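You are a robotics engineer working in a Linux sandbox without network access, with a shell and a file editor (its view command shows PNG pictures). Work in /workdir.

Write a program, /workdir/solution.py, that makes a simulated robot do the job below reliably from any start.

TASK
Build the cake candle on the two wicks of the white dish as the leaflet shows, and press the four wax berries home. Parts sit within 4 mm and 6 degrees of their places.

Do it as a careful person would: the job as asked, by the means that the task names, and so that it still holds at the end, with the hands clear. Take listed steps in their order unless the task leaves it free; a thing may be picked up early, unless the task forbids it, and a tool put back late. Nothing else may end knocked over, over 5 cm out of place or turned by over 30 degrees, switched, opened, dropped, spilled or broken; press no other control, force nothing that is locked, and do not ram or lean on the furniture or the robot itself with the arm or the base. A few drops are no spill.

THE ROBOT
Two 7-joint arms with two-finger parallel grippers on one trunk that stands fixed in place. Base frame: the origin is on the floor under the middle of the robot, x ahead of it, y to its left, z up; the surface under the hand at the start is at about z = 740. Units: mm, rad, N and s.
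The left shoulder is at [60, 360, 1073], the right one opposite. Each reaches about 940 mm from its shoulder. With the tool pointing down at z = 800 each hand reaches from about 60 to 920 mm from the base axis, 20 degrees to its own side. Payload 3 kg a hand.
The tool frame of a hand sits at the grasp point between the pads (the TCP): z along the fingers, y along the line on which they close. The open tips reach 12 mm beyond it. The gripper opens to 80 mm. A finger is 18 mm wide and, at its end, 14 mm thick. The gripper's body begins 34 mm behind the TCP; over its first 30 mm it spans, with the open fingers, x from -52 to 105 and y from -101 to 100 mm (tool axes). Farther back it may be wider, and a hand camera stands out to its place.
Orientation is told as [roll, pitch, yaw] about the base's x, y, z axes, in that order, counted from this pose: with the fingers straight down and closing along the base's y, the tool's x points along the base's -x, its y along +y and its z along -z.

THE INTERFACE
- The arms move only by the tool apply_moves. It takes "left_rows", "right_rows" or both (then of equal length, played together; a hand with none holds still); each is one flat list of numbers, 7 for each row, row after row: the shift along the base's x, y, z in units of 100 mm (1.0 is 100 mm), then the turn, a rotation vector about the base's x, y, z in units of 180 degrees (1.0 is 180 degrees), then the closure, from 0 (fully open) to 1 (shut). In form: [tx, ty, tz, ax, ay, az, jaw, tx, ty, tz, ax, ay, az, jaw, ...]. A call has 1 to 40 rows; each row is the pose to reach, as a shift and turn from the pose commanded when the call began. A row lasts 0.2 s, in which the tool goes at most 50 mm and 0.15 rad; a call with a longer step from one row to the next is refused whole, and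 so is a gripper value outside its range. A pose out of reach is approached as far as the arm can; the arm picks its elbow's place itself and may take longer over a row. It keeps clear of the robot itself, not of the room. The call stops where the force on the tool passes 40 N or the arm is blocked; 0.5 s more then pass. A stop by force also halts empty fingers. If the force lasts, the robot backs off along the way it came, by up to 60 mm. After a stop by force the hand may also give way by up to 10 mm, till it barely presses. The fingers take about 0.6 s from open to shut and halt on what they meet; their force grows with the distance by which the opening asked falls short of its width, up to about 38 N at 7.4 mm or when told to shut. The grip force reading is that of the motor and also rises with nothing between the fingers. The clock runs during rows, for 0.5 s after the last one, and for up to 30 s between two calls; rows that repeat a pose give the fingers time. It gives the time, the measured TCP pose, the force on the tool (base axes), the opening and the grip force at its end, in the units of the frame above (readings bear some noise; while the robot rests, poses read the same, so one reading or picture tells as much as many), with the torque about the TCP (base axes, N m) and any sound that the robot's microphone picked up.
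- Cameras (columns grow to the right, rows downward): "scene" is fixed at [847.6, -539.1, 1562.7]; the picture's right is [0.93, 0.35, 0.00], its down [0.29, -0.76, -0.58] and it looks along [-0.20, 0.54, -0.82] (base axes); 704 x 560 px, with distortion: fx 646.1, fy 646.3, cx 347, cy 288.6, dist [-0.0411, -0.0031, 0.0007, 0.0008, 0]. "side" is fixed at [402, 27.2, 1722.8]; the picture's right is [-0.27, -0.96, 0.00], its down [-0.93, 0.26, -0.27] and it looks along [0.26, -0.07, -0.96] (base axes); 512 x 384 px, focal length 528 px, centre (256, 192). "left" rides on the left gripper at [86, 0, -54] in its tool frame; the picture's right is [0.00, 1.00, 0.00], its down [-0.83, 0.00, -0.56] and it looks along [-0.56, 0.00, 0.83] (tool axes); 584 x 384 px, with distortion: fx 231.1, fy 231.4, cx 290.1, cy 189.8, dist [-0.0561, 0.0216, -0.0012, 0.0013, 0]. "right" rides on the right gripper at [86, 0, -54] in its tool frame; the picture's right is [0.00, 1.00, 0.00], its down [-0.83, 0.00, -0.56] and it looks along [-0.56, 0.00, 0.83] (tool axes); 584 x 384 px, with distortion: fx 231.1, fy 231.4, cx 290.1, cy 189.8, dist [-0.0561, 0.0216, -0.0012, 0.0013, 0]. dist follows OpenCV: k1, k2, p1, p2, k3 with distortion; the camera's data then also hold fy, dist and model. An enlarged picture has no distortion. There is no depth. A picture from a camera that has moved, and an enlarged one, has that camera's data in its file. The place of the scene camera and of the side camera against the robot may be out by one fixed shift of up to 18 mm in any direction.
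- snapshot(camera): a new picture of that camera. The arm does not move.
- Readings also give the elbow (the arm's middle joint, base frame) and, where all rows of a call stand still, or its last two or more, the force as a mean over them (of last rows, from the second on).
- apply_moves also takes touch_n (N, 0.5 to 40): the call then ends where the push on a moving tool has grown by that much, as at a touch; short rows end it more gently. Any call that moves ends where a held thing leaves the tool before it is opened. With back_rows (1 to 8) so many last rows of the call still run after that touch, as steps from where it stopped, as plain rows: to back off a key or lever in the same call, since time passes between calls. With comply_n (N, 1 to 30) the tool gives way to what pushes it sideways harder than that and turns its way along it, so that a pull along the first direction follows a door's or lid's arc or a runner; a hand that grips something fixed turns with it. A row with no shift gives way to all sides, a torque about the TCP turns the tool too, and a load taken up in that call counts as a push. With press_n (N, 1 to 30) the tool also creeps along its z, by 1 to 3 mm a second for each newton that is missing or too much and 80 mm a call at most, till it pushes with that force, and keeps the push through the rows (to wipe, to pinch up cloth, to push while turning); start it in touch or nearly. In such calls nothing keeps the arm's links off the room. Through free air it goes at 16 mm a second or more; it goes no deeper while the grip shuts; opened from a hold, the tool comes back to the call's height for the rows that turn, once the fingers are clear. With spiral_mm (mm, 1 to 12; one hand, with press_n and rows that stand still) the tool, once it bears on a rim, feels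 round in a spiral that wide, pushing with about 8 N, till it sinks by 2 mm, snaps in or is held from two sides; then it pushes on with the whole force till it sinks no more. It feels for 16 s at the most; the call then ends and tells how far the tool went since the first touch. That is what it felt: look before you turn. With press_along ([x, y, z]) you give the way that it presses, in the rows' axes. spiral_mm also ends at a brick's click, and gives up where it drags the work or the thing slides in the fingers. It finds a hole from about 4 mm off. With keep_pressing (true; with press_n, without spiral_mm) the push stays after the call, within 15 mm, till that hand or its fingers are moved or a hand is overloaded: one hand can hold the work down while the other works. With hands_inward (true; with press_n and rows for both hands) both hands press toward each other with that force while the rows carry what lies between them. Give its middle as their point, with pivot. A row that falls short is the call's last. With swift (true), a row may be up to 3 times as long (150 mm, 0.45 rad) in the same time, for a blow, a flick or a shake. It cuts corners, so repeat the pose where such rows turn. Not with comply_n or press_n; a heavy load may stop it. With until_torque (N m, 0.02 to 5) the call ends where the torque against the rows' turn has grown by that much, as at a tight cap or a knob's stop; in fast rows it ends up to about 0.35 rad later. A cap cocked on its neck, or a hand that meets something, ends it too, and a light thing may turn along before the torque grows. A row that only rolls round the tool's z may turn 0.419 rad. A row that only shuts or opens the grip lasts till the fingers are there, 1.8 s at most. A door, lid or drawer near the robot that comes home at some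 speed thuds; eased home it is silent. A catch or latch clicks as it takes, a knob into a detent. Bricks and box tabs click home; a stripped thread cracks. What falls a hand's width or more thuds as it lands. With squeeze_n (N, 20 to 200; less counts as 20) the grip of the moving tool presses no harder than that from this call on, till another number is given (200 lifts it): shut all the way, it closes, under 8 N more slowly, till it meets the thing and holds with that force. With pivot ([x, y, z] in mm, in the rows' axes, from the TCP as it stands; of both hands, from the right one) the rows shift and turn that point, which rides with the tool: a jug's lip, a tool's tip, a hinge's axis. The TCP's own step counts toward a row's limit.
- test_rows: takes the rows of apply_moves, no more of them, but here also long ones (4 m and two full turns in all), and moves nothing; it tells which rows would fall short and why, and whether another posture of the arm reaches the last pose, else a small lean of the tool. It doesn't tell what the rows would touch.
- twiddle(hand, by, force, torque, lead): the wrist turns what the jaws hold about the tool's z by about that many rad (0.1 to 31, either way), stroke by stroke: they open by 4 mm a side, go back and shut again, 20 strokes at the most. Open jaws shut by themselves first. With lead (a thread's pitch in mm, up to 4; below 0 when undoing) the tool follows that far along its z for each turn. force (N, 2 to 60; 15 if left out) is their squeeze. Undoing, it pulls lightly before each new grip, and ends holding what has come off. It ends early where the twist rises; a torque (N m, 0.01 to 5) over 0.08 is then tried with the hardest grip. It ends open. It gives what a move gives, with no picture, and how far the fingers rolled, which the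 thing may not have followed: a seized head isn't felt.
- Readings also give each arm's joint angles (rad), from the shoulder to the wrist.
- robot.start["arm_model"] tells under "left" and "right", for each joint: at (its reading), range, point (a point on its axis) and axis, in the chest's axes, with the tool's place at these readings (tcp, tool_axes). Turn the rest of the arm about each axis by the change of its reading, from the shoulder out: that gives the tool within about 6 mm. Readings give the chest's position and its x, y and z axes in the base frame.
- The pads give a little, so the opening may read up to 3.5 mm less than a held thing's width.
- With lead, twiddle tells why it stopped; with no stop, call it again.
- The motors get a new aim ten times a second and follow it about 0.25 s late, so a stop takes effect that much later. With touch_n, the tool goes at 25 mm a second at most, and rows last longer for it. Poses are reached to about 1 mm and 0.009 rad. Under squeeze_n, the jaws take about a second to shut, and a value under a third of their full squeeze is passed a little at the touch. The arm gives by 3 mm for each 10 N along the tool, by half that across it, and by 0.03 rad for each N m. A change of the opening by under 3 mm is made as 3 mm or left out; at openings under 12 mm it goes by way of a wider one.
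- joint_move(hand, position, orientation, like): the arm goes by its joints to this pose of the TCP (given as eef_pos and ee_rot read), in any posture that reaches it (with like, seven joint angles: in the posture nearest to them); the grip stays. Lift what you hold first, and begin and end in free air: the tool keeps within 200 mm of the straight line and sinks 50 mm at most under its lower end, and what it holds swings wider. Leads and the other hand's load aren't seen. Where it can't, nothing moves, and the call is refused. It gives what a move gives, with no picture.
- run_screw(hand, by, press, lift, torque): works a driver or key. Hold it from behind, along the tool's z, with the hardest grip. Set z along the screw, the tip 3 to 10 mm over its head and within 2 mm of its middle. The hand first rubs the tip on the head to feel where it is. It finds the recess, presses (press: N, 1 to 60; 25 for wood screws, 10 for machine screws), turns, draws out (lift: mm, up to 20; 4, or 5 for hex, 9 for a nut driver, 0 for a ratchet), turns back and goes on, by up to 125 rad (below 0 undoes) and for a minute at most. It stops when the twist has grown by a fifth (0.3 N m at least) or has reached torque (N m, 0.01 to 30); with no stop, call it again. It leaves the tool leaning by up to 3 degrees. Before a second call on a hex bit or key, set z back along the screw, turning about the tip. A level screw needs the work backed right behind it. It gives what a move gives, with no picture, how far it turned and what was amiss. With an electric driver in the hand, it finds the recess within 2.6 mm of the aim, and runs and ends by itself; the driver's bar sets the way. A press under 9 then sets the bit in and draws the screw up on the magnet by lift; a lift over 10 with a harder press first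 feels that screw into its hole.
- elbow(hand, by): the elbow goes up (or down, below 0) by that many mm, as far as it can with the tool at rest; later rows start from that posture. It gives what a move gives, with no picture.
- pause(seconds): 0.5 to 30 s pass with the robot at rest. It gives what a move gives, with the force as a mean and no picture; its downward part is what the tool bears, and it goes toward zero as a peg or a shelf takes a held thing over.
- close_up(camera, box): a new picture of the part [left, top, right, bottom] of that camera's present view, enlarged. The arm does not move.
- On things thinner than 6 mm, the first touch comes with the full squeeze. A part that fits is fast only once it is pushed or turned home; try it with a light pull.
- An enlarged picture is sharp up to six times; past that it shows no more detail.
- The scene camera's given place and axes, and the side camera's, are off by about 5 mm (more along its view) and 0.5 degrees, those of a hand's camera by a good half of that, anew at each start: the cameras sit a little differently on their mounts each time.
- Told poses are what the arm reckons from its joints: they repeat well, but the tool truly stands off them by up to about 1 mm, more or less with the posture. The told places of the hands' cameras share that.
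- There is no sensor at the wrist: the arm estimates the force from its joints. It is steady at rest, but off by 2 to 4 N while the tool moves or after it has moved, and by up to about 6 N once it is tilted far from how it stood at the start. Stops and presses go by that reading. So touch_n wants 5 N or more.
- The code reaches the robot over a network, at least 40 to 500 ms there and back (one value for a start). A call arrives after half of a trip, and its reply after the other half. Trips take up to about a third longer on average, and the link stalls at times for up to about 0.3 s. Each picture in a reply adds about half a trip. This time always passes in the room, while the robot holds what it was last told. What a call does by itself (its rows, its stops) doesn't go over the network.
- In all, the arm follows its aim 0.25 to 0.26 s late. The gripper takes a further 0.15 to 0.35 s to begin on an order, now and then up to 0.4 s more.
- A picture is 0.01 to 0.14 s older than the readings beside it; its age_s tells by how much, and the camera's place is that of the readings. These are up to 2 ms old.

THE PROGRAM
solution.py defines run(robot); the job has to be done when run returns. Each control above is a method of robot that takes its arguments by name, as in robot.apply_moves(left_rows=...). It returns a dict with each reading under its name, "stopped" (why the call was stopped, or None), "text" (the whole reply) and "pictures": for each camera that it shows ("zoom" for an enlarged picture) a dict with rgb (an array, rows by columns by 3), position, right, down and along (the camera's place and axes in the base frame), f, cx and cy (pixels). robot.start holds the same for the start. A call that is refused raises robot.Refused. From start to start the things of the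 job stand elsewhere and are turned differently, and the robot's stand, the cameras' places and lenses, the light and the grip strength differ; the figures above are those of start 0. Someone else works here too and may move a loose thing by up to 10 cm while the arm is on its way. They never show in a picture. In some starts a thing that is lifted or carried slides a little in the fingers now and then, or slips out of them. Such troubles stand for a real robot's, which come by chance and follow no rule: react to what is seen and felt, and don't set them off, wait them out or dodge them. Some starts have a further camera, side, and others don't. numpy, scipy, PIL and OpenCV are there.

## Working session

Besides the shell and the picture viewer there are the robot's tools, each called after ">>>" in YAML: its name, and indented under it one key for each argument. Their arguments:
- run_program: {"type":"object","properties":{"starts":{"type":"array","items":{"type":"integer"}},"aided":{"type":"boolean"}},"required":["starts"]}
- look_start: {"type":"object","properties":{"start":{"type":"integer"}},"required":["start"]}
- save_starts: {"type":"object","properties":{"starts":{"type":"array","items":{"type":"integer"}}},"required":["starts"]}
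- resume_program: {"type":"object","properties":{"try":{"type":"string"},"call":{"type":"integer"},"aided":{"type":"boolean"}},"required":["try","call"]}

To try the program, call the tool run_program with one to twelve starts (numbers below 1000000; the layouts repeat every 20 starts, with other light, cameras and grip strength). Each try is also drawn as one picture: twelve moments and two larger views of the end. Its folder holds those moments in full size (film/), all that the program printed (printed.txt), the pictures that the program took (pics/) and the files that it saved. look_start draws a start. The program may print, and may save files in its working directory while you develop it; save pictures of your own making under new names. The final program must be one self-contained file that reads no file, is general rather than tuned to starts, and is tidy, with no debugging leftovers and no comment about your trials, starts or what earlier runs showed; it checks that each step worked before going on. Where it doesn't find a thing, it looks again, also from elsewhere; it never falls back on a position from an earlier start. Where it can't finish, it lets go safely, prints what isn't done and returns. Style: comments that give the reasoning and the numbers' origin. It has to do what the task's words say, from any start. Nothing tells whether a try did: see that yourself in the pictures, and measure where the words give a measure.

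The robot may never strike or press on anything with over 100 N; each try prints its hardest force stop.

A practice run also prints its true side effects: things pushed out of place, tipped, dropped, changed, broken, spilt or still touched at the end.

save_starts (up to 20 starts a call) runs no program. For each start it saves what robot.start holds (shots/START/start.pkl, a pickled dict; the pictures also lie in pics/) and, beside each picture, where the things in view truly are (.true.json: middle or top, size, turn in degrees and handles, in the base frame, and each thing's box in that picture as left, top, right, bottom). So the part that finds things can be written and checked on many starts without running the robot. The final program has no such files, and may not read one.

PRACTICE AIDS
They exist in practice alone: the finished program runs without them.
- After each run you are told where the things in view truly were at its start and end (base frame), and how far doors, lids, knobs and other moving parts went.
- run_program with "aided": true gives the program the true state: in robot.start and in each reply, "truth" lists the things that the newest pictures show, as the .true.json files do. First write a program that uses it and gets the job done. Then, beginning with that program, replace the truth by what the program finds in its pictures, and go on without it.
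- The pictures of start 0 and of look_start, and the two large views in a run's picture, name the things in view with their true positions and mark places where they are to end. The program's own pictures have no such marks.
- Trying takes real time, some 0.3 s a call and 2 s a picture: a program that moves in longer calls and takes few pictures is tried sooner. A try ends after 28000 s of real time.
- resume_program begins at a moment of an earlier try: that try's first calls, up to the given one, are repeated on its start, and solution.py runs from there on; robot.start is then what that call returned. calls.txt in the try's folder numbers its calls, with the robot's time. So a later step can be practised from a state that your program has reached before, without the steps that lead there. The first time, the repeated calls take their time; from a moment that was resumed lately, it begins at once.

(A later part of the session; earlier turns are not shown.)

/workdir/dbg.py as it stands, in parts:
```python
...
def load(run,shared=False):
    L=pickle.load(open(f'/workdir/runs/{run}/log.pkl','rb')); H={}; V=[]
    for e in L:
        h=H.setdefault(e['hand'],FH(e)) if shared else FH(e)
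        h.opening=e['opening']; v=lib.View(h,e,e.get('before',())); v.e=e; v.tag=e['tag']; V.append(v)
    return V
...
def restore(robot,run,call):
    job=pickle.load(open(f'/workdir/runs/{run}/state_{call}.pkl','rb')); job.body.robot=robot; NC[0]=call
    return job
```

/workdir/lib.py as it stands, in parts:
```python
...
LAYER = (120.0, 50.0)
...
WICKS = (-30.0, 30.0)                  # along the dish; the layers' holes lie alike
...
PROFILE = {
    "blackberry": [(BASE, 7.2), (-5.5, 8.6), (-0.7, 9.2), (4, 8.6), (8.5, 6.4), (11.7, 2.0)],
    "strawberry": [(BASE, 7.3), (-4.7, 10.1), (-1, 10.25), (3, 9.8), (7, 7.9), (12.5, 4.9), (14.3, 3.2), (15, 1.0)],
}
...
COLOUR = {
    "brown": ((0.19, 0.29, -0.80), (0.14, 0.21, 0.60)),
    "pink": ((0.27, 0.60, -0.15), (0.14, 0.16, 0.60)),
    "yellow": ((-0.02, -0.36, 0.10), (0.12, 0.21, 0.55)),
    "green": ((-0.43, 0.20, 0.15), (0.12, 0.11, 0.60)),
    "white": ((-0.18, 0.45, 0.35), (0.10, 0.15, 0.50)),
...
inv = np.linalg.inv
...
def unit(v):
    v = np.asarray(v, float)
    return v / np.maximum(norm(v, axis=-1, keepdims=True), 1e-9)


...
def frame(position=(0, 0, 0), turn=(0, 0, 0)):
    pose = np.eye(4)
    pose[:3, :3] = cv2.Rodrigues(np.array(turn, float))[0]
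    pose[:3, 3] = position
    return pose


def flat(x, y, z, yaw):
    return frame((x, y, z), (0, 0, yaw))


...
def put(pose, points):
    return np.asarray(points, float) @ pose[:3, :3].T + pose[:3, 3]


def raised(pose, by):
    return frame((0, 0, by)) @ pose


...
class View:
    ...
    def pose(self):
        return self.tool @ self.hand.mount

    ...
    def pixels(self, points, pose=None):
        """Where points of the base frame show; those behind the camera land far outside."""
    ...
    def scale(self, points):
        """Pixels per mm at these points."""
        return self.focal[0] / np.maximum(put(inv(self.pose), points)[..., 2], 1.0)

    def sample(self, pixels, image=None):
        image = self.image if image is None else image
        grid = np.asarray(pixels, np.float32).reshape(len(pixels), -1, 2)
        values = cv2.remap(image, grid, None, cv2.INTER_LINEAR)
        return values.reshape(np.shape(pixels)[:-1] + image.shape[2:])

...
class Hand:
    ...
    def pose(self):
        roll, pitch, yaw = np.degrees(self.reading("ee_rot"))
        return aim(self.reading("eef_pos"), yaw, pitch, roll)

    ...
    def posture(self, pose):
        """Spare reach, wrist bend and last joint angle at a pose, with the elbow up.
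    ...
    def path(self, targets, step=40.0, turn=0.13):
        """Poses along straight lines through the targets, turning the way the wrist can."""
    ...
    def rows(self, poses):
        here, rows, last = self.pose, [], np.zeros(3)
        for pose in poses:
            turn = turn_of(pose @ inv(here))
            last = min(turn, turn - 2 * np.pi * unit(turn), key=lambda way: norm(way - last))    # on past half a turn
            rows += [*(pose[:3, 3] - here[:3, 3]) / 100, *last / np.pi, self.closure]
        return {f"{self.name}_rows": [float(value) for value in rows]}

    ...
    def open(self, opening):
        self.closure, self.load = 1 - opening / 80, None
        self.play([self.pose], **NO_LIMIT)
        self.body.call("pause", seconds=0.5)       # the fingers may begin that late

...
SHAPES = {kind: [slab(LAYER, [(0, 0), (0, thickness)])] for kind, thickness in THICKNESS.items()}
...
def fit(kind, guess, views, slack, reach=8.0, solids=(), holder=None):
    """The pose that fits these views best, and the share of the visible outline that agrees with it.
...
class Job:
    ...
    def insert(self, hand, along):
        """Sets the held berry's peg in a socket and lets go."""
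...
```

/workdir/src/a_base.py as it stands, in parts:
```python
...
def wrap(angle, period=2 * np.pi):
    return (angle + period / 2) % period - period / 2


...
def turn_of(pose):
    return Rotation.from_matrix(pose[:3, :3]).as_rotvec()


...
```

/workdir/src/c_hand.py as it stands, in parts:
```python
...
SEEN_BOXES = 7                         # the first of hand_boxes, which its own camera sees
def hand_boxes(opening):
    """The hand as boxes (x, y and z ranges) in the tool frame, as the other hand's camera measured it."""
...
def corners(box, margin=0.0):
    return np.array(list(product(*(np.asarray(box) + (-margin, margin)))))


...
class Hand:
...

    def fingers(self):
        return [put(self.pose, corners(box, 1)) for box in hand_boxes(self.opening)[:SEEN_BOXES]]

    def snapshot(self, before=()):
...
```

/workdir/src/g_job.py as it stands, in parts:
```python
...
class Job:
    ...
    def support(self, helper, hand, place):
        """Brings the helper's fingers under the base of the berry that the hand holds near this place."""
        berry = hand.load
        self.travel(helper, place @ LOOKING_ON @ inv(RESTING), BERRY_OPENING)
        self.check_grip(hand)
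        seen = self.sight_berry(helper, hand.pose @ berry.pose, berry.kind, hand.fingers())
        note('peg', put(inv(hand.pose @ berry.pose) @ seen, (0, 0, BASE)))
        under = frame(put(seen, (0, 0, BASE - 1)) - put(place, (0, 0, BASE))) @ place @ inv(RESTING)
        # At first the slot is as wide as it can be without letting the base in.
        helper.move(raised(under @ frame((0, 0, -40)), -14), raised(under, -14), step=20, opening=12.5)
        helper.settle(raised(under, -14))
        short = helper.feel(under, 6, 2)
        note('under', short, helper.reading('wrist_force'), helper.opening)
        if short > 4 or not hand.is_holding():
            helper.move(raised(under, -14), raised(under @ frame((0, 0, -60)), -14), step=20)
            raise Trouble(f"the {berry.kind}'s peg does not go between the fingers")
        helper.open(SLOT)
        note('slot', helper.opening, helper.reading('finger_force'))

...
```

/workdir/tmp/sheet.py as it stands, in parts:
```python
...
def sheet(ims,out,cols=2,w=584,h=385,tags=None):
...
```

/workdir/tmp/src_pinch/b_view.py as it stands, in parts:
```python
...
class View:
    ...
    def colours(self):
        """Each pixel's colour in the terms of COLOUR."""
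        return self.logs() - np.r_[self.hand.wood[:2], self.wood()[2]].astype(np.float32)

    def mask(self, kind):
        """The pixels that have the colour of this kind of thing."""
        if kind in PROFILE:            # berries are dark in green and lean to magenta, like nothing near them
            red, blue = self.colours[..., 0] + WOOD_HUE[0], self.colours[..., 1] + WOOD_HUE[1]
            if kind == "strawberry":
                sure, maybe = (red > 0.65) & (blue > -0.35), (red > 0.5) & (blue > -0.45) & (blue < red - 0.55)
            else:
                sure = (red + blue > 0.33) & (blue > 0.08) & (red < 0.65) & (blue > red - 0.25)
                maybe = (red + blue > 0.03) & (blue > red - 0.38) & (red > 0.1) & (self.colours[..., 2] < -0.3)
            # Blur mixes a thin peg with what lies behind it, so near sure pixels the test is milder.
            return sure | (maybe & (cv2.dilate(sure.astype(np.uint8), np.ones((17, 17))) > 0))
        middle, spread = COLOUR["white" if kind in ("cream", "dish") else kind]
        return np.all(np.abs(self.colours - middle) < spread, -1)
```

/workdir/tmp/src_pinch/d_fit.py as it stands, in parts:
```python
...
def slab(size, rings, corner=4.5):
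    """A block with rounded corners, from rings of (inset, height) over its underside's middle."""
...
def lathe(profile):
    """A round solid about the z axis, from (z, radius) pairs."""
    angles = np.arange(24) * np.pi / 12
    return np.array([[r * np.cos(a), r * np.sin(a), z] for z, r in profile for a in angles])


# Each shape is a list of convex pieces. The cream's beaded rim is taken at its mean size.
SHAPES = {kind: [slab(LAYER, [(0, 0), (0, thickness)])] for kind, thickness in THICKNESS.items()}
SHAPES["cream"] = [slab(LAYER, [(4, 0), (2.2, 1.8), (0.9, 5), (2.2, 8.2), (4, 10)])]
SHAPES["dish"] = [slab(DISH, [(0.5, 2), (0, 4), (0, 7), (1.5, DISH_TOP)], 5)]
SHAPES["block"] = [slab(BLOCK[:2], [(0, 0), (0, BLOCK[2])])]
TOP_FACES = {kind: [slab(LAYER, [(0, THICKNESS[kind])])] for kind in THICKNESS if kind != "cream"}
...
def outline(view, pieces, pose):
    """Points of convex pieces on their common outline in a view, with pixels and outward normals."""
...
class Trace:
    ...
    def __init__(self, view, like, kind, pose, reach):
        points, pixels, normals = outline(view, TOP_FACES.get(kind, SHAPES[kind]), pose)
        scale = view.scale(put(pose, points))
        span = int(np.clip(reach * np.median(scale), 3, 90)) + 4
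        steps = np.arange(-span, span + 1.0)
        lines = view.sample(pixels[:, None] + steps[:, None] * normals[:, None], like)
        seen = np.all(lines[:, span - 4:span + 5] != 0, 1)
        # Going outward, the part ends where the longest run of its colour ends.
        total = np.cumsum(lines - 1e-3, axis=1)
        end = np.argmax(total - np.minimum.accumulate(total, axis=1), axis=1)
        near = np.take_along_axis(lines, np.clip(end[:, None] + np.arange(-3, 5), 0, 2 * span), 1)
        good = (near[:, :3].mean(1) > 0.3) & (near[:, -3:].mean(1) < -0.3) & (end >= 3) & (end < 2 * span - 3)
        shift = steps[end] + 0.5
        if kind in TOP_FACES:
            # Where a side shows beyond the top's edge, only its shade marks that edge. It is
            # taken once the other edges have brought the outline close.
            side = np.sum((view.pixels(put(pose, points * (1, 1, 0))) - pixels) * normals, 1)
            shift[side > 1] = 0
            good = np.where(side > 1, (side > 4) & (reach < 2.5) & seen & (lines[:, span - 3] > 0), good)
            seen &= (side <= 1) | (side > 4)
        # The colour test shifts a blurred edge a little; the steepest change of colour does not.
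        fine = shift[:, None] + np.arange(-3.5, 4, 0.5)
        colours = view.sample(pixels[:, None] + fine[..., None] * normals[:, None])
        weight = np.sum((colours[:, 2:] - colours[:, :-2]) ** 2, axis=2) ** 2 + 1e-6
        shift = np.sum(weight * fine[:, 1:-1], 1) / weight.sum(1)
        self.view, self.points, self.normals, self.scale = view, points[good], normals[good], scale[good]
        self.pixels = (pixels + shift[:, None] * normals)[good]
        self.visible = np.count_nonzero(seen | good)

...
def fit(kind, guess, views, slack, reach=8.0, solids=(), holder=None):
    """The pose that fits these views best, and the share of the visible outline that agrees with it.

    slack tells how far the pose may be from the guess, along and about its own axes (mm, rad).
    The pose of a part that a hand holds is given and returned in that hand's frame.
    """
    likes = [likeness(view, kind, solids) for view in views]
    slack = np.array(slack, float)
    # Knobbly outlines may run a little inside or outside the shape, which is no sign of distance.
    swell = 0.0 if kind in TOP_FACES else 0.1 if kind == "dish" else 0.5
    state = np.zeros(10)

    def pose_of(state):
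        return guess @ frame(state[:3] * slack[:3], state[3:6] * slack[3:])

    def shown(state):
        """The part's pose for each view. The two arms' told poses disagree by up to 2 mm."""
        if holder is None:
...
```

View /workdir/tmp/s.png

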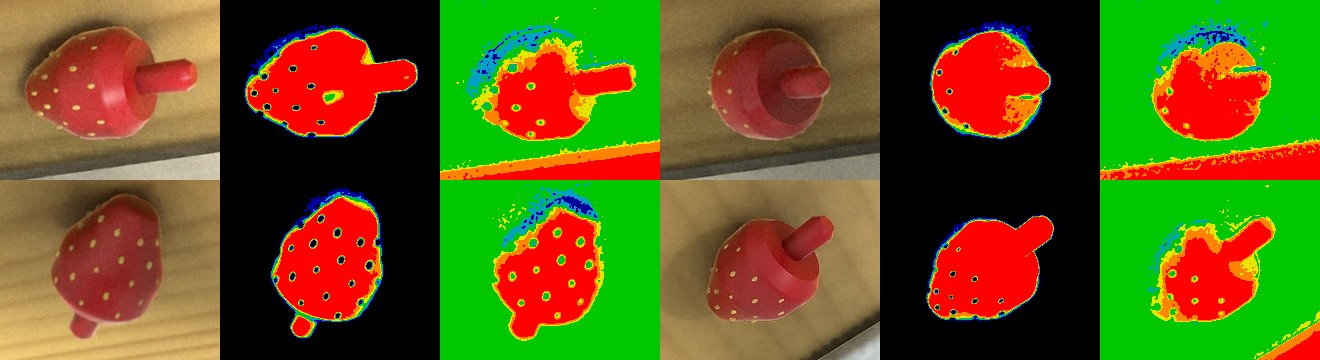

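```bash
cd /workdir && cat > tmp/m3.py <<'E'
import sys; sys.path[:0]=['/workdir','/workdir/tmp']
from lib import *; import dbg; from sheet import sheet
ims=[]
def beads(r,nx,ny,hx,hy,z):
    xs=np.linspace(-hx,hx,nx); ys=np.linspace(-hy,hy,ny)
    return [(x,y,z) for x in xs for y in ys if abs(abs(x)-hx)<1e-6 or abs(abs(y)-hy)<1e-6]
V=dbg.load('031_start42')
for i,g in [(15,flat(512.5,35,740,np.radians(17))),(21,flat(522,176,740,np.radians(78)))]:
    v=V[i]; pose,ag=fit('cream',g,[v],(8,8,.3,0,0,.15),10); print(pose[:3,3],ag)
    px=v.pixels(put(pose,SHAPES['cream'][0])); lo=(px.min(0)-10).astype(int); hi=(px.max(0)+10).astype(int); S=4
    im=cv2.resize(v.rgb[lo[1]:hi[1],lo[0]:hi[0]],None,fx=S,fy=S,interpolation=cv2.INTER_CUBIC)
    ims.append(im.copy())
    for b in beads(5,12,5,55,20,5):
        p=put(pose,b); c=(v.pixels(p)-lo+.5)*S-.5
        cv2.circle(im,tuple(int(k) for k in c),int(5*v.scale(p)*S),(255,0,0),1)
    for x in WICKS:
        c=(v.pixels(put(pose,(x,0,10)))-lo+.5)*S-.5; cv2.drawMarker(im,tuple(int(k) for k in c),(0,255,0))
    ims.append(im)
sheet(ims,'/workdir/tmp/s.png',4,380,800)
E
python tmp/m3.py
```

```text
[510.55358654  28.8689764  739.95758495] 0.896551724137931
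[522. 176. 740.] 0.0
```

View /workdir/tmp/s.png

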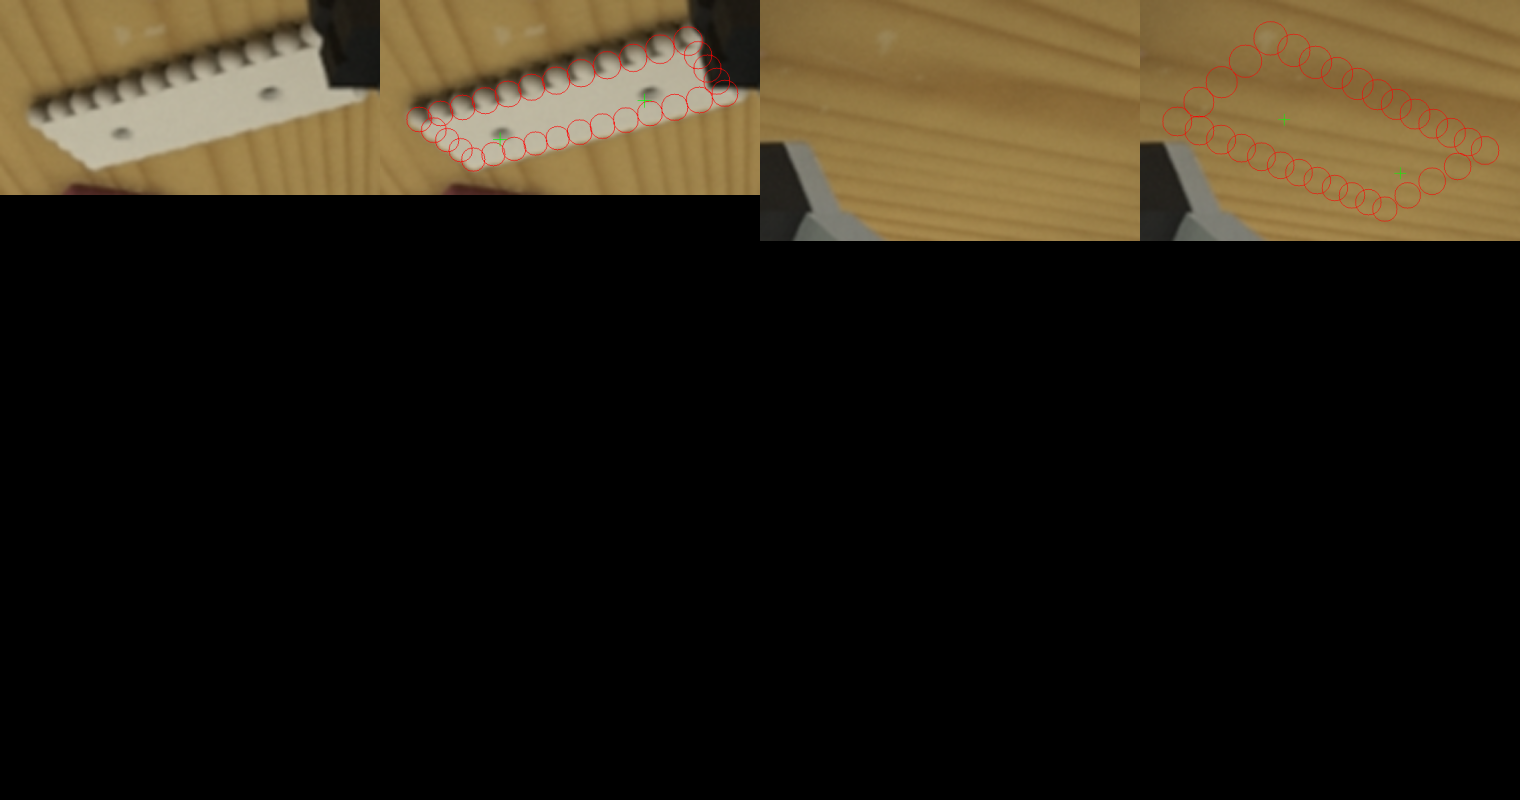

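```bash
cd /workdir && cat > tmp/sets.py <<'E'
import sys,glob,pickle,re; sys.path[:0]=['/workdir','/workdir/tmp']
import lib
from lib import *; import dbg; from sheet import sheet
def held(prefix):
    out=[]
    for d in sorted(glob.glob(f'/workdir/runs/{prefix}*')):
        run=d.split('/')[-1]; V=None
        L=open(d+'/notes.txt').read().split('\n')
        for k,l in enumerate(L):
            m=re.match(r'(\d+) c(\d+) >> thread (\w+)',l)
            if not m or ' held ' not in L[k+1]: continue
            job=pickle.load(open(f'{d}/state_{m[2]}.pkl','rb')); h=[h for h in job.hands if h.name==m[3]][0]
            V=V or dbg.load(run); i=int(L[k+1].split()[0]); v=V[i]; v.tools={v.hand:v.tool}
            out.append((run,i,h.load,v,V[int(m[1])],h.pose,job.scene))
    return out
E
cat > tmp/m3.py <<'E'
from sets import *
def beads(r,nx,ny,hx,hy,z):
    xs=np.linspace(-hx,hx,nx); ys=np.linspace(-hy,hy,ny)
    return [(x,y,z) for x in xs for y in ys if abs(abs(x)-hx)<1e-6 or abs(abs(y)-hy)<1e-6]
ims=[]
ball=np.array([unit(p) for p in np.random.randn(600,3)])
for run,i,load,v,v0,hp,sc in held('031'):
    if load.kind!='cream' or len(ims)>=4 or run[-2:] not in('42',): continue
    for view,pose in ((v,v.tool@load.pose),(v0,raised(hp,-25)@load.pose)):
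        px=view.pixels(put(pose,SHAPES['cream'][0])); lo=(px.min(0)-10).astype(int); hi=(px.max(0)+10).astype(int); S=5
        im=cv2.resize(view.rgb[lo[1]:hi[1],lo[0]:hi[0]],None,fx=S,fy=S,interpolation=cv2.INTER_CUBIC); im=np.clip(im*1.3,0,255).astype(np.uint8)
        for b in beads(5,12,5,55,20,5)[::2]:
            c=(view.pixels(put(pose,b+5*ball))-lo+.5)*S-.5
            cv2.polylines(im,[cv2.convexHull(c.astype(np.int32))],True,(255,0,0),1)
        for x in WICKS:
            c=(view.pixels(put(pose,(x,0,10)))-lo+.5)*S-.5; cv2.drawMarker(im,tuple(int(k) for k in c),(0,255,0))
        ims.append(im)
sheet(ims[:3],'/workdir/tmp/s.png',3,520,700)
E
cd tmp && python m3.py
```

```text
(no output)
```

View /workdir/tmp/s.png

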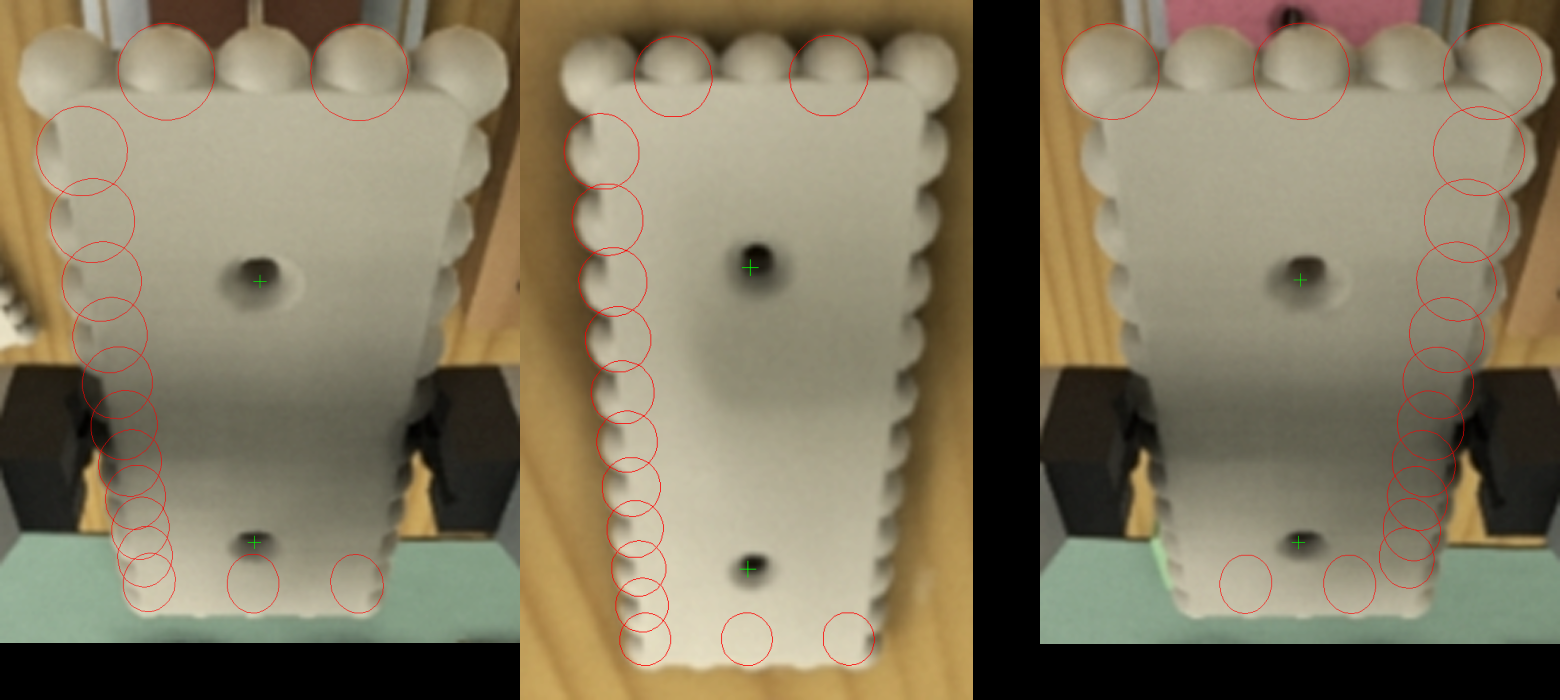

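```bash
cd /workdir && python - <<'E'
s=open('src/d_fit.py').read()
s=s.replace('''# Each shape is a list of convex pieces. The cream's beaded rim is taken at its mean size.
''','''# Each shape is a list of convex pieces. The cream is a plate with a rim of beads; its shape spans their crowns.
''')
s=s.replace('''SHAPES["cream"] = [slab(LAYER, [(4, 0), (2.2, 1.8), (0.9, 5), (2.2, 8.2), (4, 10)])]
''','''BEAD = lathe([(5 + 5 * np.sin(angle), 5.2 * np.cos(angle)) for angle in np.linspace(-1.2, 1.2, 7)])
SHAPES["cream"] = [np.vstack([slab(LAYER, [(3, 0), (3, 10)], 3)] + [BEAD + (x, y, 0) for x in (-55, 55) for y in (-20, 20)])]
''')
s=s.replace('''        points, pixels, normals = outline(view, TOP_FACES.get(kind, SHAPES[kind]), pose)
''','''        points, pixels, normals = outline(view, TOP_FACES.get(kind, SHAPES[kind]), pose)
        if kind == "cream":            # only at the crowns, 10 mm apart, does it reach its shape's outline
            beads = points[:, :2] + (55, 20)
            points[:, :2] -= np.where(np.abs(points[:, :2]) < (55, 20), wrap(beads, 10), 0)
            pixels = view.pixels(put(pose, points))
''')
s=s.replace('''0.1 if kind == "dish" else 0.5''','''0.5 if kind in PROFILE else 0.1''')
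open('src/d_fit.py','w').write(s)
s=open('src/b_view.py').read()
a=s.index('            if kind == "strawberry":'); b=s.index('        middle, spread = COLOUR')
s=s[:a]+'''            # Near sure pixels the test is milder: blur mixes a thin peg with what lies behind it, and
            # a strawberry's rim mirrors the table over some 3 mm.
            if kind == "strawberry":
                sure, maybe = (red > 0.65) & (blue > -0.35), (red > 0.55) & (blue < red - 0.55)
                near = self.focal[0] / 45
            else:
                sure = (red + blue > 0.33) & (blue > 0.08) & (red < 0.65) & (blue > red - 0.25)
                maybe = (red + blue > 0.03) & (blue > red - 0.38) & (red > 0.1) & (self.colours[..., 2] < -0.3)
                near = 8
            return sure | (maybe & (cv2.dilate(sure.astype(np.uint8), np.ones((2 * int(near) + 1,) * 2)) > 0))
'''+s[b:]
open('src/b_view.py','w').write(s)
s=open('src/c_hand.py').read()
s=s.replace('''    def fingers(self):
        return [put(self.pose, corners(box, 1)) for box in hand_boxes(self.opening)[:SEEN_BOXES]]
''','''    def finger_tips(self):
        return [put(self.pose, corners(box, 1)) for box in hand_boxes(self.opening)[[0, 3]]]
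''')
open('src/c_hand.py','w').write(s)
s=open('src/g_job.py').read().replace('hand.fingers()','hand.finger_tips()'); open('src/g_job.py','w').write(s)
E
./build.sh; cat > tmp/m4.py <<'E'
from sets import *
np.set_printoptions(precision=2,suppress=True)
for run,i,load,v,v0,hp,sc in held(sys.argv[1]):
    if load.kind!='cream' and len(sys.argv)<3: continue
    lying=raised(hp,-25)@load.pose
    p0,a0=fit(load.kind,lying,[v0],(8,8,.3,0,0,.15),10)
    g=load.pose@inv(lying)@p0
    pose,ag=fit(load.kind,g,[v],(8,.5,2,.01,.1,.02),10,holder=v.hand)
    print(run,i,load.kind,'lying',put(inv(lying),p0[:3,3]),round(a0,2),'held',put(inv(g),pose[:3,3]),np.degrees(turn_of(inv(g)@pose)),round(ag,2))
E
cd tmp; python m4.py 031
```

```text
031_start40 16 cream lying [-1.58 -0.28 -0.36] 0.93 held [ 2.74 -0.19  0.47] [ 0.03  0.04 -0.67] 0.84
031_start40 54 cream lying [-0.17  0.   -0.17] 0.92 held [ 0.11 -0.35  0.34] [0.   0.13 0.17] 0.75
031_start40 60 cream lying [-0.38 -0.5  -0.11] 0.94 held [-0.12  0.27  0.52] [ 0.04 -0.28  0.15] 0.86
031_start41 16 cream lying [-0.74 -0.69 -0.14] 0.98 held [-1.02  0.12  0.03] [-0.02 -0.28 -0.17] 0.91
031_start41 37 cream lying [ 0.22 -0.97 -0.24] 0.88 held [1.28 0.94 0.04] [ 0.08  0.2  -0.23] 0.91
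031_start42 16 cream lying [-0.65 -0.98  0.08] 0.91 held [-0.91  0.84  0.2 ] [ 0.14 -0.39 -0.11] 0.94
031_start42 22 cream lying [ 0.4  -0.3   0.03] 0.99 held [0.06 0.5  0.62] [-0.04  0.53 -0.76] 0.94
031_start43 16 cream lying [ 1.09 -0.16 -0.3 ] 0.79 held [ 1.82  0.29 -0.63] [0.17 0.14 0.18] 0.92
031_start43 22 cream lying [ 0.93 -0.02  0.2 ] 1.0 held [ 1.58  0.01 -0.61] [-0.    0.13 -0.23] 0.91
```

```bash
cd /workdir/tmp && cat > m5.py <<'E'
from sets import *
np.set_printoptions(precision=2,suppress=True)
def holes(view,kind,pose,d=2.0):
    out=[]
    for along in WICKS:
        g=np.stack(np.meshgrid(np.arange(-7,7.1,.5),np.arange(-7,7.1,.5),indexing='ij'),-1)
        pts=np.dstack([g+(along,0),np.full(g.shape[:2],THICKNESS[kind]-d)])
        b=view.sample(view.pixels(put(pose,pts))).sum(-1)
        w=np.maximum((0.6*b.min()+0.4*np.median(b))-b,0)
        out.append(np.r_[(g*w[...,None]).sum((0,1))/w.sum(),b.min()/np.median(b),view.scale(put(pose,(along,0,0)))])
    return sorted(out,key=lambda o:-o[3]), np.sign(put(inv(pose),view.eye)[0])
for run,i,load,v,v0,hp,sc in held(sys.argv[1]):
    pose,ag=fit(load.kind,load.pose,[v],(8,.5,2,.01,.1,.02),10,holder=v.hand)
    (a,b),s=holes(v,load.kind,v.tool@pose)
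    print(run[-2:],i,load.kind.ljust(6),'fit',s*put(inv(load.pose),pose[:3,3])[:2],round(ag,2),'near',a[:2]*s,a[2].round(2),'far',b[:2]*s,b[2].round(2))
E
python m5.py 031
```

```text
40 13 brown  fit [-0.33 -0.36] 1.0 near [ 0.03 -0.06] 0.16 far [-2.56  0.27] 0.16
40 16 cream  fit [ 0.95 -0.43] 0.84 near [ 0.26 -0.39] 0.26 far [-1.85 -0.41] 0.46
40 54 cream  fit [-0.12  0.36] 0.8 near [ 0.32 -0.1 ] 0.26 far [-1.7  -0.41] 0.37
40 57 pink   fit [-0.35 -0.28] 1.0 near [0.06 0.11] 0.26 far [-2.98 -0.22] 0.22
40 60 cream  fit [-0.41 -0.14] 0.86 near [ 1.2  -0.03] 0.35 far [-1.79  0.16] 0.21
40 63 yellow fit [0.47 0.06] 1.0 near [-0.2   0.11] 0.17 far [-2.36 -0.1 ] 0.3
40 66 green  fit [ 0.52 -0.63] 1.0 near [-1.91 -0.16] 0.24 far [-3.97 -0.06] 0.22
41 13 brown  fit [-1.25 -0.2 ] 0.96 near [-3.51 -0.42] 0.32 far [-6.15  2.43] 0.67
41 16 cream  fit [-1.76 -0.47] 0.91 near [1.57 0.07] 0.29 far [-1.01 -0.03] 0.27
41 23 pink   fit [-0.15  0.05] 0.93 near [ 0.15 -0.15] 0.18 far [-1.12 -0.35] 0.12
41 37 cream  fit [-1.54 -0.16] 0.91 near [ 1.46 -0.08] 0.32 far [-0.86 -0.01] 0.28
41 43 yellow fit [0.04 0.42] 1.0 near [ 0.26 -0.1 ] 0.18 far [-2.12 -0.57] 0.22
41 46 green  fit [0.86 0.23] 1.0 near [-1.64 -0.04] 0.13 far [-4.29 -0.02] 0.08
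42 13 brown  fit [-0.44 -0.7 ] 1.0 near [-0.21  0.15] 0.13 far [-3.01  0.51] 0.19
42 16 cream  fit [-1.34  0.03] 0.9 near [1.45 0.21] 0.27 far [-1.07 -0.03] 0.37
42 19 pink   fit [-0.19 -0.11] 1.0 near [-0.11  0.18] 0.22 far [-2.21  0.32] 0.34
42 22 cream  fit [-0.61 -0.3 ] 0.94 near [1.29 0.02] 0.29 far [-1.41 -0.67] 0.33
42 26 yellow fit [-0.   -0.35] 0.87 near [0.04 0.22] 0.23 far [-1.94 -0.36] 0.09
42 29 green  fit [-0.41 -0.41] 1.0 near [-1.73  0.18] 0.19 far [-3.54  0.11] 0.18
43 13 brown  fit [-1.03 -0.16] 0.98 near [0.18 0.14] 0.14 far [-1.93 -0.19] 0.05
43 16 cream  fit [-2.86 -0.15] 0.92 near [2.69 0.14] 0.27 far [-0.77 -0.09] 0.37
43 19 pink   fit [-0.59  0.09] 1.0 near [0.04 0.17] 0.2 far [-2.65  0.2 ] 0.36
43 22 cream  fit [-2.61  0.  ] 0.91 near [ 2.44 -0.04] 0.29 far [-0.95  0.11] 0.35
43 25 yellow fit [0.71 0.07] 0.73 near [0.36 1.84] 0.8 far [-6.65 -1.45] 0.85
43 28 green  fit [ 0.15 -0.23] 1.0 near [-1.71  0.12] 0.18 far [-3.69  0.03] 0.16
```

```bash
cd /workdir && ls runs/031_start43 | tr '\n' ' '; sed -n 488,493p runs/031_start43/calls.txt; cat > solution.py <<'E'
import sys; sys.path.insert(0,'/workdir')
from lib import *
import dbg
def run(robot):
    job=dbg.restore(robot,'031_start43',478); job.body.state=robot.start
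    print(robot.start['text'][:900])
    h=job.hands[0]
    print(h.posture(h.pose))
    for d in (10,20,40):
        print(robot.test_rows(**h.rows(h.path([h.pose@frame((0,0,d))],10)))['text'])
    print(robot.apply_moves(**h.rows(h.path([h.pose@frame((0,0,30))],10)))['text'][:900])
E
```

```text
calls.txt film film.png log.pkl notes.txt pics printed.txt solution.py state_109.pkl state_120.pkl state_130.pkl state_143.pkl state_153.pkl state_166.pkl state_178.pkl state_196.pkl state_232.pkl state_26.pkl state_260.pkl state_275.pkl state_309.pkl state_341.pkl state_368.pkl state_383.pkl state_39.pkl state_419.pkl state_478.pkl state_51.pkl state_556.pkl state_570.pkl state_609.pkl state_634.pkl state_649.pkl state_663.pkl state_67.pkl state_700.pkl state_728.pkl state_80.pkl state_96.pkl 488 676.3 s close_up
489 678.7 s apply_moves
490 678.9 s close_up
491 680.1 s apply_moves
492 682.1 s apply_moves
493 683.0 s apply_moves
```

>>> resume_program:
  try: "031_start43"
  call: 493

```text
start 43: the program ran to its end; ended at 685 s after 4 calls; force stops 0; side effects: cc berry3 is still touched; picture: runs/032_start43/film.png
truly, at the start (base frame, mm): wicked cake dish middle [604.0, 75.0, 787.0], turned -92.0 degrees; brown wax sponge middle [690.0, 267.0, 747.0], turned -77.0 degrees; wax cream layer middle [465.0, -36.0, 745.0], turned -3.0 degrees; pink wax sponge middle [445.0, -122.0, 747.0], turned -1.0 degrees; wax cream layer middle [476.0, 171.0, 745.0], turned 132.0 degrees; yellow wax sponge middle [430.0, 303.0, 747.0], turned 1.0 degrees; green wax icing middle [652.0, -76.0, 746.0], turned 172.0 degrees; wax strawberry middle [472.0, 233.0, 750.0], turned 77.0 degrees; wax blackberry middle [506.0, 28.0, 749.0], turned 179.0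 degrees; wax blackberry middle [403.0, 39.0, 749.0], turned 131.0 degrees; wax strawberry middle [773.0, 75.0, 750.0], turned -12.0 degrees; unwicked tin middle [570.0, -308.0, 753.0], turned -90.0 degrees; unwicked tin middle [662.0, -308.0, 753.0], turned -90.0 degrees; red tape gun middle [553.0, 426.0, 769.0], turned 0.0 degrees; wick bar middle [767.0, -288.0, 745.0], turned 0.0 degrees; unwicked tin middle [570.0, -400.0, 753.0], turned -90.0 degrees
truly, at the end (base frame, mm): wicked cake dish middle [605.0, 76.0, 787.0], turned -92.0 degrees; brown wax sponge middle [605.0, 76.0, 756.0], turned -91.0 degrees; wax cream layer middle [606.0, 75.0, 792.0], turned -91.0 degrees; pink wax sponge middle [605.0, 75.0, 780.0], turned -91.0 degrees; wax cream layer middle [605.0, 75.0, 768.0], turned 88.0 degrees; yellow wax sponge middle [605.0, 77.0, 804.0], turned 88.0 degrees; green wax icing middle [604.0, 77.0, 816.0], turned 88.0 degrees; wax strawberry middle [472.0, 233.0, 750.0], turned 77.0 degrees; wax blackberry middle [604.0, 64.0, 827.0], turned 87.0 degrees; wax blackberry middle [605.0, 90.0, 827.0], turned 90.0 degrees; wax strawberry middle [450.0, -44.0, 899.0], turned -144.0 degrees; berry block middle [690.0, 85.0, 748.0], turned -90.0 degrees; unwicked tin middle [570.0, -308.0, 753.0], turned -90.0 degrees; unwicked tin middle [662.0, -308.0, 753.0], turned -90.0 degrees; wick bar middle [767.0, -288.0, 745.0], turned 0.0 degrees; unwicked tin middle [662.0, -400.0, 753.0], turned -90.0 degrees
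truly, parts that move: brown carton right wall turns from 90 (shut) to 0 (open) degrees: 2 at the start, 2 to 2 on the way, 2 at the end; brown carton right bottom flap turns from 90 (shut) to 0 (open) degrees: -0 at the start, -0 to -0 on the way, -0 at the end; brown carton back wall turns from 90 (shut) to 0 (open) degrees: 178 at the start, 178 to 178 on the way, 178 at the end; brown carton back bottom flap turns from 90 (shut) to 0 (open) degrees: 0 at the start, 0 to 0 on the way, 0 at the end
t: 683.0
left_eef_pos: [445.2, -0.8, 871.0]
left_ee_rot: [-0.581, -1.571, -0.817]
left_wrist_force: [-1.9, 0.1, -0.5]
left_mean force: [-1.89, 0.08, -0.42]
left_moment: [0.01, 0.22, -0.09]
left_gripper_width: 12.6
left_finger_force: 0.1
left_joint angles: [-0.81, 1.698, 0.904, 2.283, -1.581, -0.45, -0.51]
left_elbow: [319.0, 537.8, 982.0]
right_eef_pos: [449.0, -52.7, 901.9]
right_ee_rot: [1.771, -1.571, -0.374]
right_wrist_force: [-0.9, -4.1, -1.6]
right_mean force: [-0.87, -4.03, -1.58]
right_moment: [0.08, 0.05, 0.02]
right_gripper_width: 18.7
right_finger_force: 19.5
right_joint angles: [-2.14, -0.431, 2.48, 2.59, 2.175, 1.677, -2.827]
right_elbow: [206.1, -226.1, 1332.9]
right joints allow a turn about the tool's z of: [4.887, -1.222]
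chest position: [-0.1, 0.0, 1073.1]
chest axes: [[1.0, 0.0, 0.0], [0.0, 1.0, 0.0], [0.0, 0.0, 1.0]]
stops so far: 1
(np.float64(330.8429689672841), np.float64(1.4583621496218846), np.float64(-2.976897201847291))
every row is in reach
every row is in reach
every row is in reach
t: 684.9
left_eef_pos: [449.9, -30.0, 871.2]
left_ee_rot: [-0.867, -1.571, -0.533]
left_wrist_force: [-1.8, 2.0, -0.4]
left_moment: [0.09, 0.22, -0.14]
left_gripper_width: 31.5
left_finger_force: 0.1
left_joint angles: [-0.705, 1.688, 0.927, 2.255, -1.429, -0.492, -0.611]
left_elbow: [337.0, 509.1, 986.9]
right_eef_pos: [449.0, -53.0, 901.8]
right_ee_rot: [1.798, -1.571, -0.4]
right_wrist_force: [-0.9, -3.3, -1.5]
right_moment: [0.08, 0.1, 0.02]
right_gripper_width: 18.7
right_finger_force: 19.4
right_joint angles: [-2.14, -0.431, 2.48, 2.59, 2.173, 1.677, -2.827]
right_elbow: [206.1, -226.1, 1332.9]
left joints allow a turn about the tool's z of: [2.967, -2.618]
chest position: [-0.1, 0.0, 1073.1]
chest axes: [[1.0, 0.0, 0.0001], [0.0, 1.0, 0.0], [-0.0001, 0.0, 1.0]]
stops so far: 1
```

```bash
cd /workdir && python - <<'E'
import pickle,numpy as np
np.set_printoptions(precision=2,suppress=True,linewidth=200)
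L=pickle.load(open('runs/031_start43/log.pkl','rb'))
st=pickle.load(open('shots/0/start.pkl','rb'))
for h in('left','right'): print(h,[j['range'] for j in st['arm_model'][h]['joints']] if 'joints' in st['arm_model'][h] else st['arm_model'][h].keys())
for run in ('031_start43','031_start40','031_start41','031_start42'):
  L=pickle.load(open(f'runs/{run}/log.pkl','rb')); last=None
  for i,e in enumerate(L):
    s=e['state']
    if abs(s['left_ee_rot'][1])>1.3 and abs(s['right_ee_rot'][1])>1.3 and (last is None or i>last+1):
        last=i
        print(run[-2:],i,e['hand'][0],*[f"{np.round(s[h+'_eef_pos'])} {np.array(s[h+'_joint angles'])} z{s[h+'_elbow'][2]:.0f}" for h in('left','right')])
L=pickle.load(open('runs/031_start43/log.pkl','rb'))
for i in list(range(0,12,5))+list(range(56,82)):
    s=L[i]['state']; print(i,L[i]['hand'][0],np.round(s['left_eef_pos']),np.array(s['left_ee_rot']),np.array(s['left_joint angles']),s['left_elbow'][2])
E
```

```text
left dict_keys(['at', 'range', 'point', 'axis', 'slides', 'tcp', 'tool_axes'])
right dict_keys(['at', 'range', 'point', 'axis', 'slides', 'tcp', 'tool_axes'])
43 32 r [448. -37. 902.] [-0.67  1.57  0.96  2.33 -1.26 -0.54 -0.68] z1025 [ 475. -137.  943.] [-0.26  0.24  0.32  2.58  1.76  1.43 -2.83] z1362
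43 47 r [450. -41. 902.] [-1.97 -0.48  2.54  2.47  2.4   1.56 -2.77] z1321 [ 475. -137.  943.] [-0.25  0.23  0.31  2.58  1.76  1.42 -2.82] z1362
43 78 l [397.  35. 944.] [-1.16  1.71  1.09  2.82 -0.5  -0.31 -1.56] z992 [449. -53. 902.] [-2.14 -0.43  2.48  2.59  2.17  1.68 -2.83] z1333
43 102 r [449. -41. 902.] [-1.92 -0.5   2.5   2.48  2.43  1.58 -2.76] z1320 [ 475. -138.  943.] [-0.63  0.29  0.69  2.58  1.72  1.33 -2.84] z1358
43 115 r [448. -37. 902.] [-1.98 -0.48  2.54  2.48  2.4   1.57 -2.77] z1322 [ 474. -138.  943.] [-0.42  0.25  0.48  2.59  1.75  1.4  -2.84] z1361
40 72 l [411.  79. 942.] [-1.91 -0.23  2.2   2.75  2.08  1.62 -2.83] z1370 [464.  -4. 902.] [-2.05 -0.47  2.5   2.5   2.3   1.61 -2.77] z1324
40 85 l [410.  79. 942.] [-2.12 -0.17  2.41  2.76  2.05  1.55 -2.86] z1374 [464.  -5. 902.] [-2.05 -0.48  2.5   2.5   2.3   1.64 -2.78] z1322
40 114 r [464.   6. 902.] [-2.07 -0.48  2.51  2.5   2.29  1.63 -2.78] z1323 [490. -93. 943.] [-2.14 -0.36  2.33  2.54  2.03  1.66 -2.73] z1348
40 143 l [410.  80. 943.] [-1.38  1.72  1.12  2.85 -0.26 -0.11 -1.78] z991 [463.  -6. 903.] [-2.12 -0.59  2.55  2.49  2.37  1.88 -2.81] z1298
41 52 r [510.   4. 901.] [-0.38  0.62  0.76  2.31  1.92  1.05 -2.99] z1294 [534. -92. 943.] [-0.84  0.64  1.03  2.37  1.63  0.98 -2.83] z1302
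41 71 r [508.   4. 903.] [-0.23  0.55  0.61  2.32  1.96  1.15 -2.95] z1307 [535. -92. 943.] [-0.09  0.35  0.26  2.38  1.84  1.36 -2.77] z1342
41 86 r [508.   7. 904.] [-0.34  0.59  0.72  2.33  1.93  1.09 -2.99] z1300 [535. -92. 943.] [ 0.04  0.34  0.13  2.39  1.87  1.4  -2.76] z1343
41 108 l [471. 109. 943.] [-1.41  1.72  1.21  2.72 -0.18  0.06 -1.78] z998 [524.  21. 902.] [-0.68  1.17  1.1   2.19  1.65  0.78 -3.14] z1163
42 35 r [538. -23. 905.] [-0.82  1.64  1.35  2.35  0.2  -0.16 -1.95] z1033 [ 564. -124.  942.] [-0.13  0.4   0.23  2.31  1.76  1.39 -2.72] z1333
42 61 r [479.  50. 902.] [-2.17 -0.49  2.48  2.5   2.17  1.69 -2.79] z1322 [504. -47. 942.] [-0.92  0.89  1.24  2.4   1.65  0.7  -2.95] z1253
42 74 r [524. -27. 902.] [-2.05 -0.6   2.5   2.3   2.34  1.59 -2.66] z1296 [ 550. -124.  942.] [-1.3   1.66  1.33  2.48  0.11  0.21 -1.94] z1025
42 87 l [470.  49. 942.] [-1.92 -0.38  2.25  2.57  2.17  1.65 -2.72] z1347 [523. -40. 902.] [-2.21 -0.67  2.5   2.36  2.3   1.91 -2.73] z1279
42 110 r [523. -22. 902.] [-1.84 -0.72  2.29  2.33  2.46  1.7  -2.57] z1275 [ 550. -124.  943.] [-2.15 -0.56  2.23  2.39  2.05  1.82 -2.61] z1314
0 l [ 541.  317. 1071.] [0. 0. 0.] [ 0.   -0.19  0.08  2.28  0.02  1.05  0.07] 1398.8
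5 l [590. 249. 991.] [ 0.    0.6  -2.88] [-0.08 -0.03  0.24  2.47 -1.    0.27 -1.79] 1390.9
10 r [ 480.  420. 1051.] [ 0. -0. -0.] [-0.31 -0.36  0.16  2.5   0.07  0.99 -0.2 ] 1398.0
56 l [603.  43. 880.] [ 0.   -0.   -1.59] [-1.9  -0.66  2.36  1.89  0.61  0.85 -1.45] 1288.1
57 l [603.  43. 880.] [ 0.   -0.   -1.59] [-1.9  -0.66  2.36  1.89  0.61  0.85 -1.45] 1288.1
58 l [790.  32. 806.] [ 0.   -0.26 -0.2 ] [-2.18 -1.27  2.28  1.15  1.    0.85 -0.16] 1114.1
59 l [788.  92. 805.] [-0.01 -0.26 -0.2 ] [-2.2  -1.19  2.31  1.33  1.02  0.78 -0.31] 1140.0
60 l [ 601.  170. 1001.] [ 0.01  0.22 -0.  ] [-1.76 -0.65  1.88  1.83  0.65  1.39 -0.11] 1309.1
61 l [660.  41. 990.] [-0.    0.    0.62] [-1.77 -0.91  1.92  1.57  0.88  1.3   0.64] 1245.9
62 l [659.  59. 981.] [ 0.    0.43 -1.32] [-1.97 -0.92  2.16  1.29  0.36  1.52 -1.05] 1228.0
63 l [590. 251. 990.] [ 0.    0.59 -2.87] [-1.21 -0.2   1.4   2.52 -0.54  0.14 -2.13] 1386.1
64 l [560. 329. 980.] [-0.    0.09 -1.23] [-1.5  -0.2   1.57  2.31  0.15  0.87 -1.26] 1382.9
65 r [ 480.  420. 1050.] [ 0. -0.  0.] [-1.23 -0.66  0.99  2.46  0.6   1.15 -0.62] 1349.9
66 r [ 480.  420. 1050.] [ 0. -0.  0.] [-1.23 -0.66  0.99  2.46  0.6   1.15 -0.62] 1349.9
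67 r [ 480.  420. 1050.] [-0. -0.  0.] [-1.23 -0.66  0.99  2.46  0.6   1.15 -0.62] 1350.0
68 r [ 480.  420. 1050.] [-0. -0.  0.] [-1.23 -0.66  0.99  2.46  0.6   1.15 -0.62] 1350.0
69 r [ 480.  420. 1050.] [-0. -0.  0.] [-1.23 -0.66  0.99  2.46  0.6   1.15 -0.62] 1350.0
70 l [790.  31. 807.] [ 0.   -0.26 -0.23] [-2.19 -1.25  2.31  1.16  0.97  0.83 -0.18] 1118.9
71 l [789.  91. 808.] [-0.   -0.27 -0.23] [-2.22 -1.17  2.34  1.33  0.99  0.76 -0.33] 1144.1
72 l [796.  34. 805.] [ 0.   -0.26 -0.06] [-2.19 -1.3   2.26  1.11  0.96  0.87  0.02] 1105.9
73 l [792. 105. 805.] [ 0.   -0.26 -0.06] [-2.2  -1.2   2.3   1.33  0.99  0.78 -0.15] 1137.1
74 r [ 480.  420. 1049.] [-0.01  0.   -0.  ] [-1.   -0.5   0.8   2.48  0.41  1.06 -0.47] 1376.9
75 r [ 479.  420. 1050.] [-0.01 -0.   -0.  ] [-1.   -0.5   0.8   2.48  0.41  1.06 -0.47] 1376.9
76 r [ 479.  420. 1049.] [-0.01  0.   -0.  ] [-1.   -0.5   0.8   2.48  0.41  1.06 -0.47] 1376.9
77 r [ 479.  420. 1050.] [-0.01 -0.   -0.  ] [-1.   -0.5   0.8   2.48  0.41  1.06 -0.47] 1376.9
78 l [397.  35. 944.] [-0.45 -1.55 -0.93] [-1.16  1.71  1.09  2.82 -0.5  -0.31 -1.56] 992.1
79 l [474.  48. 944.] [-0.59 -1.56 -0.8 ] [-0.9   1.47  1.    2.31 -1.75 -0.48 -0.13] 1061.0
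80 l [ 599.  169. 1000.] [ 0.    0.21 -0.  ] [-1.85 -0.49  2.04  1.87  0.49  1.3  -0.01] 1333.9
81 l [661.  40. 989.] [0.   0.   0.61] [-1.85 -0.78  2.07  1.57  0.72  1.23  0.71] 1268.9
```

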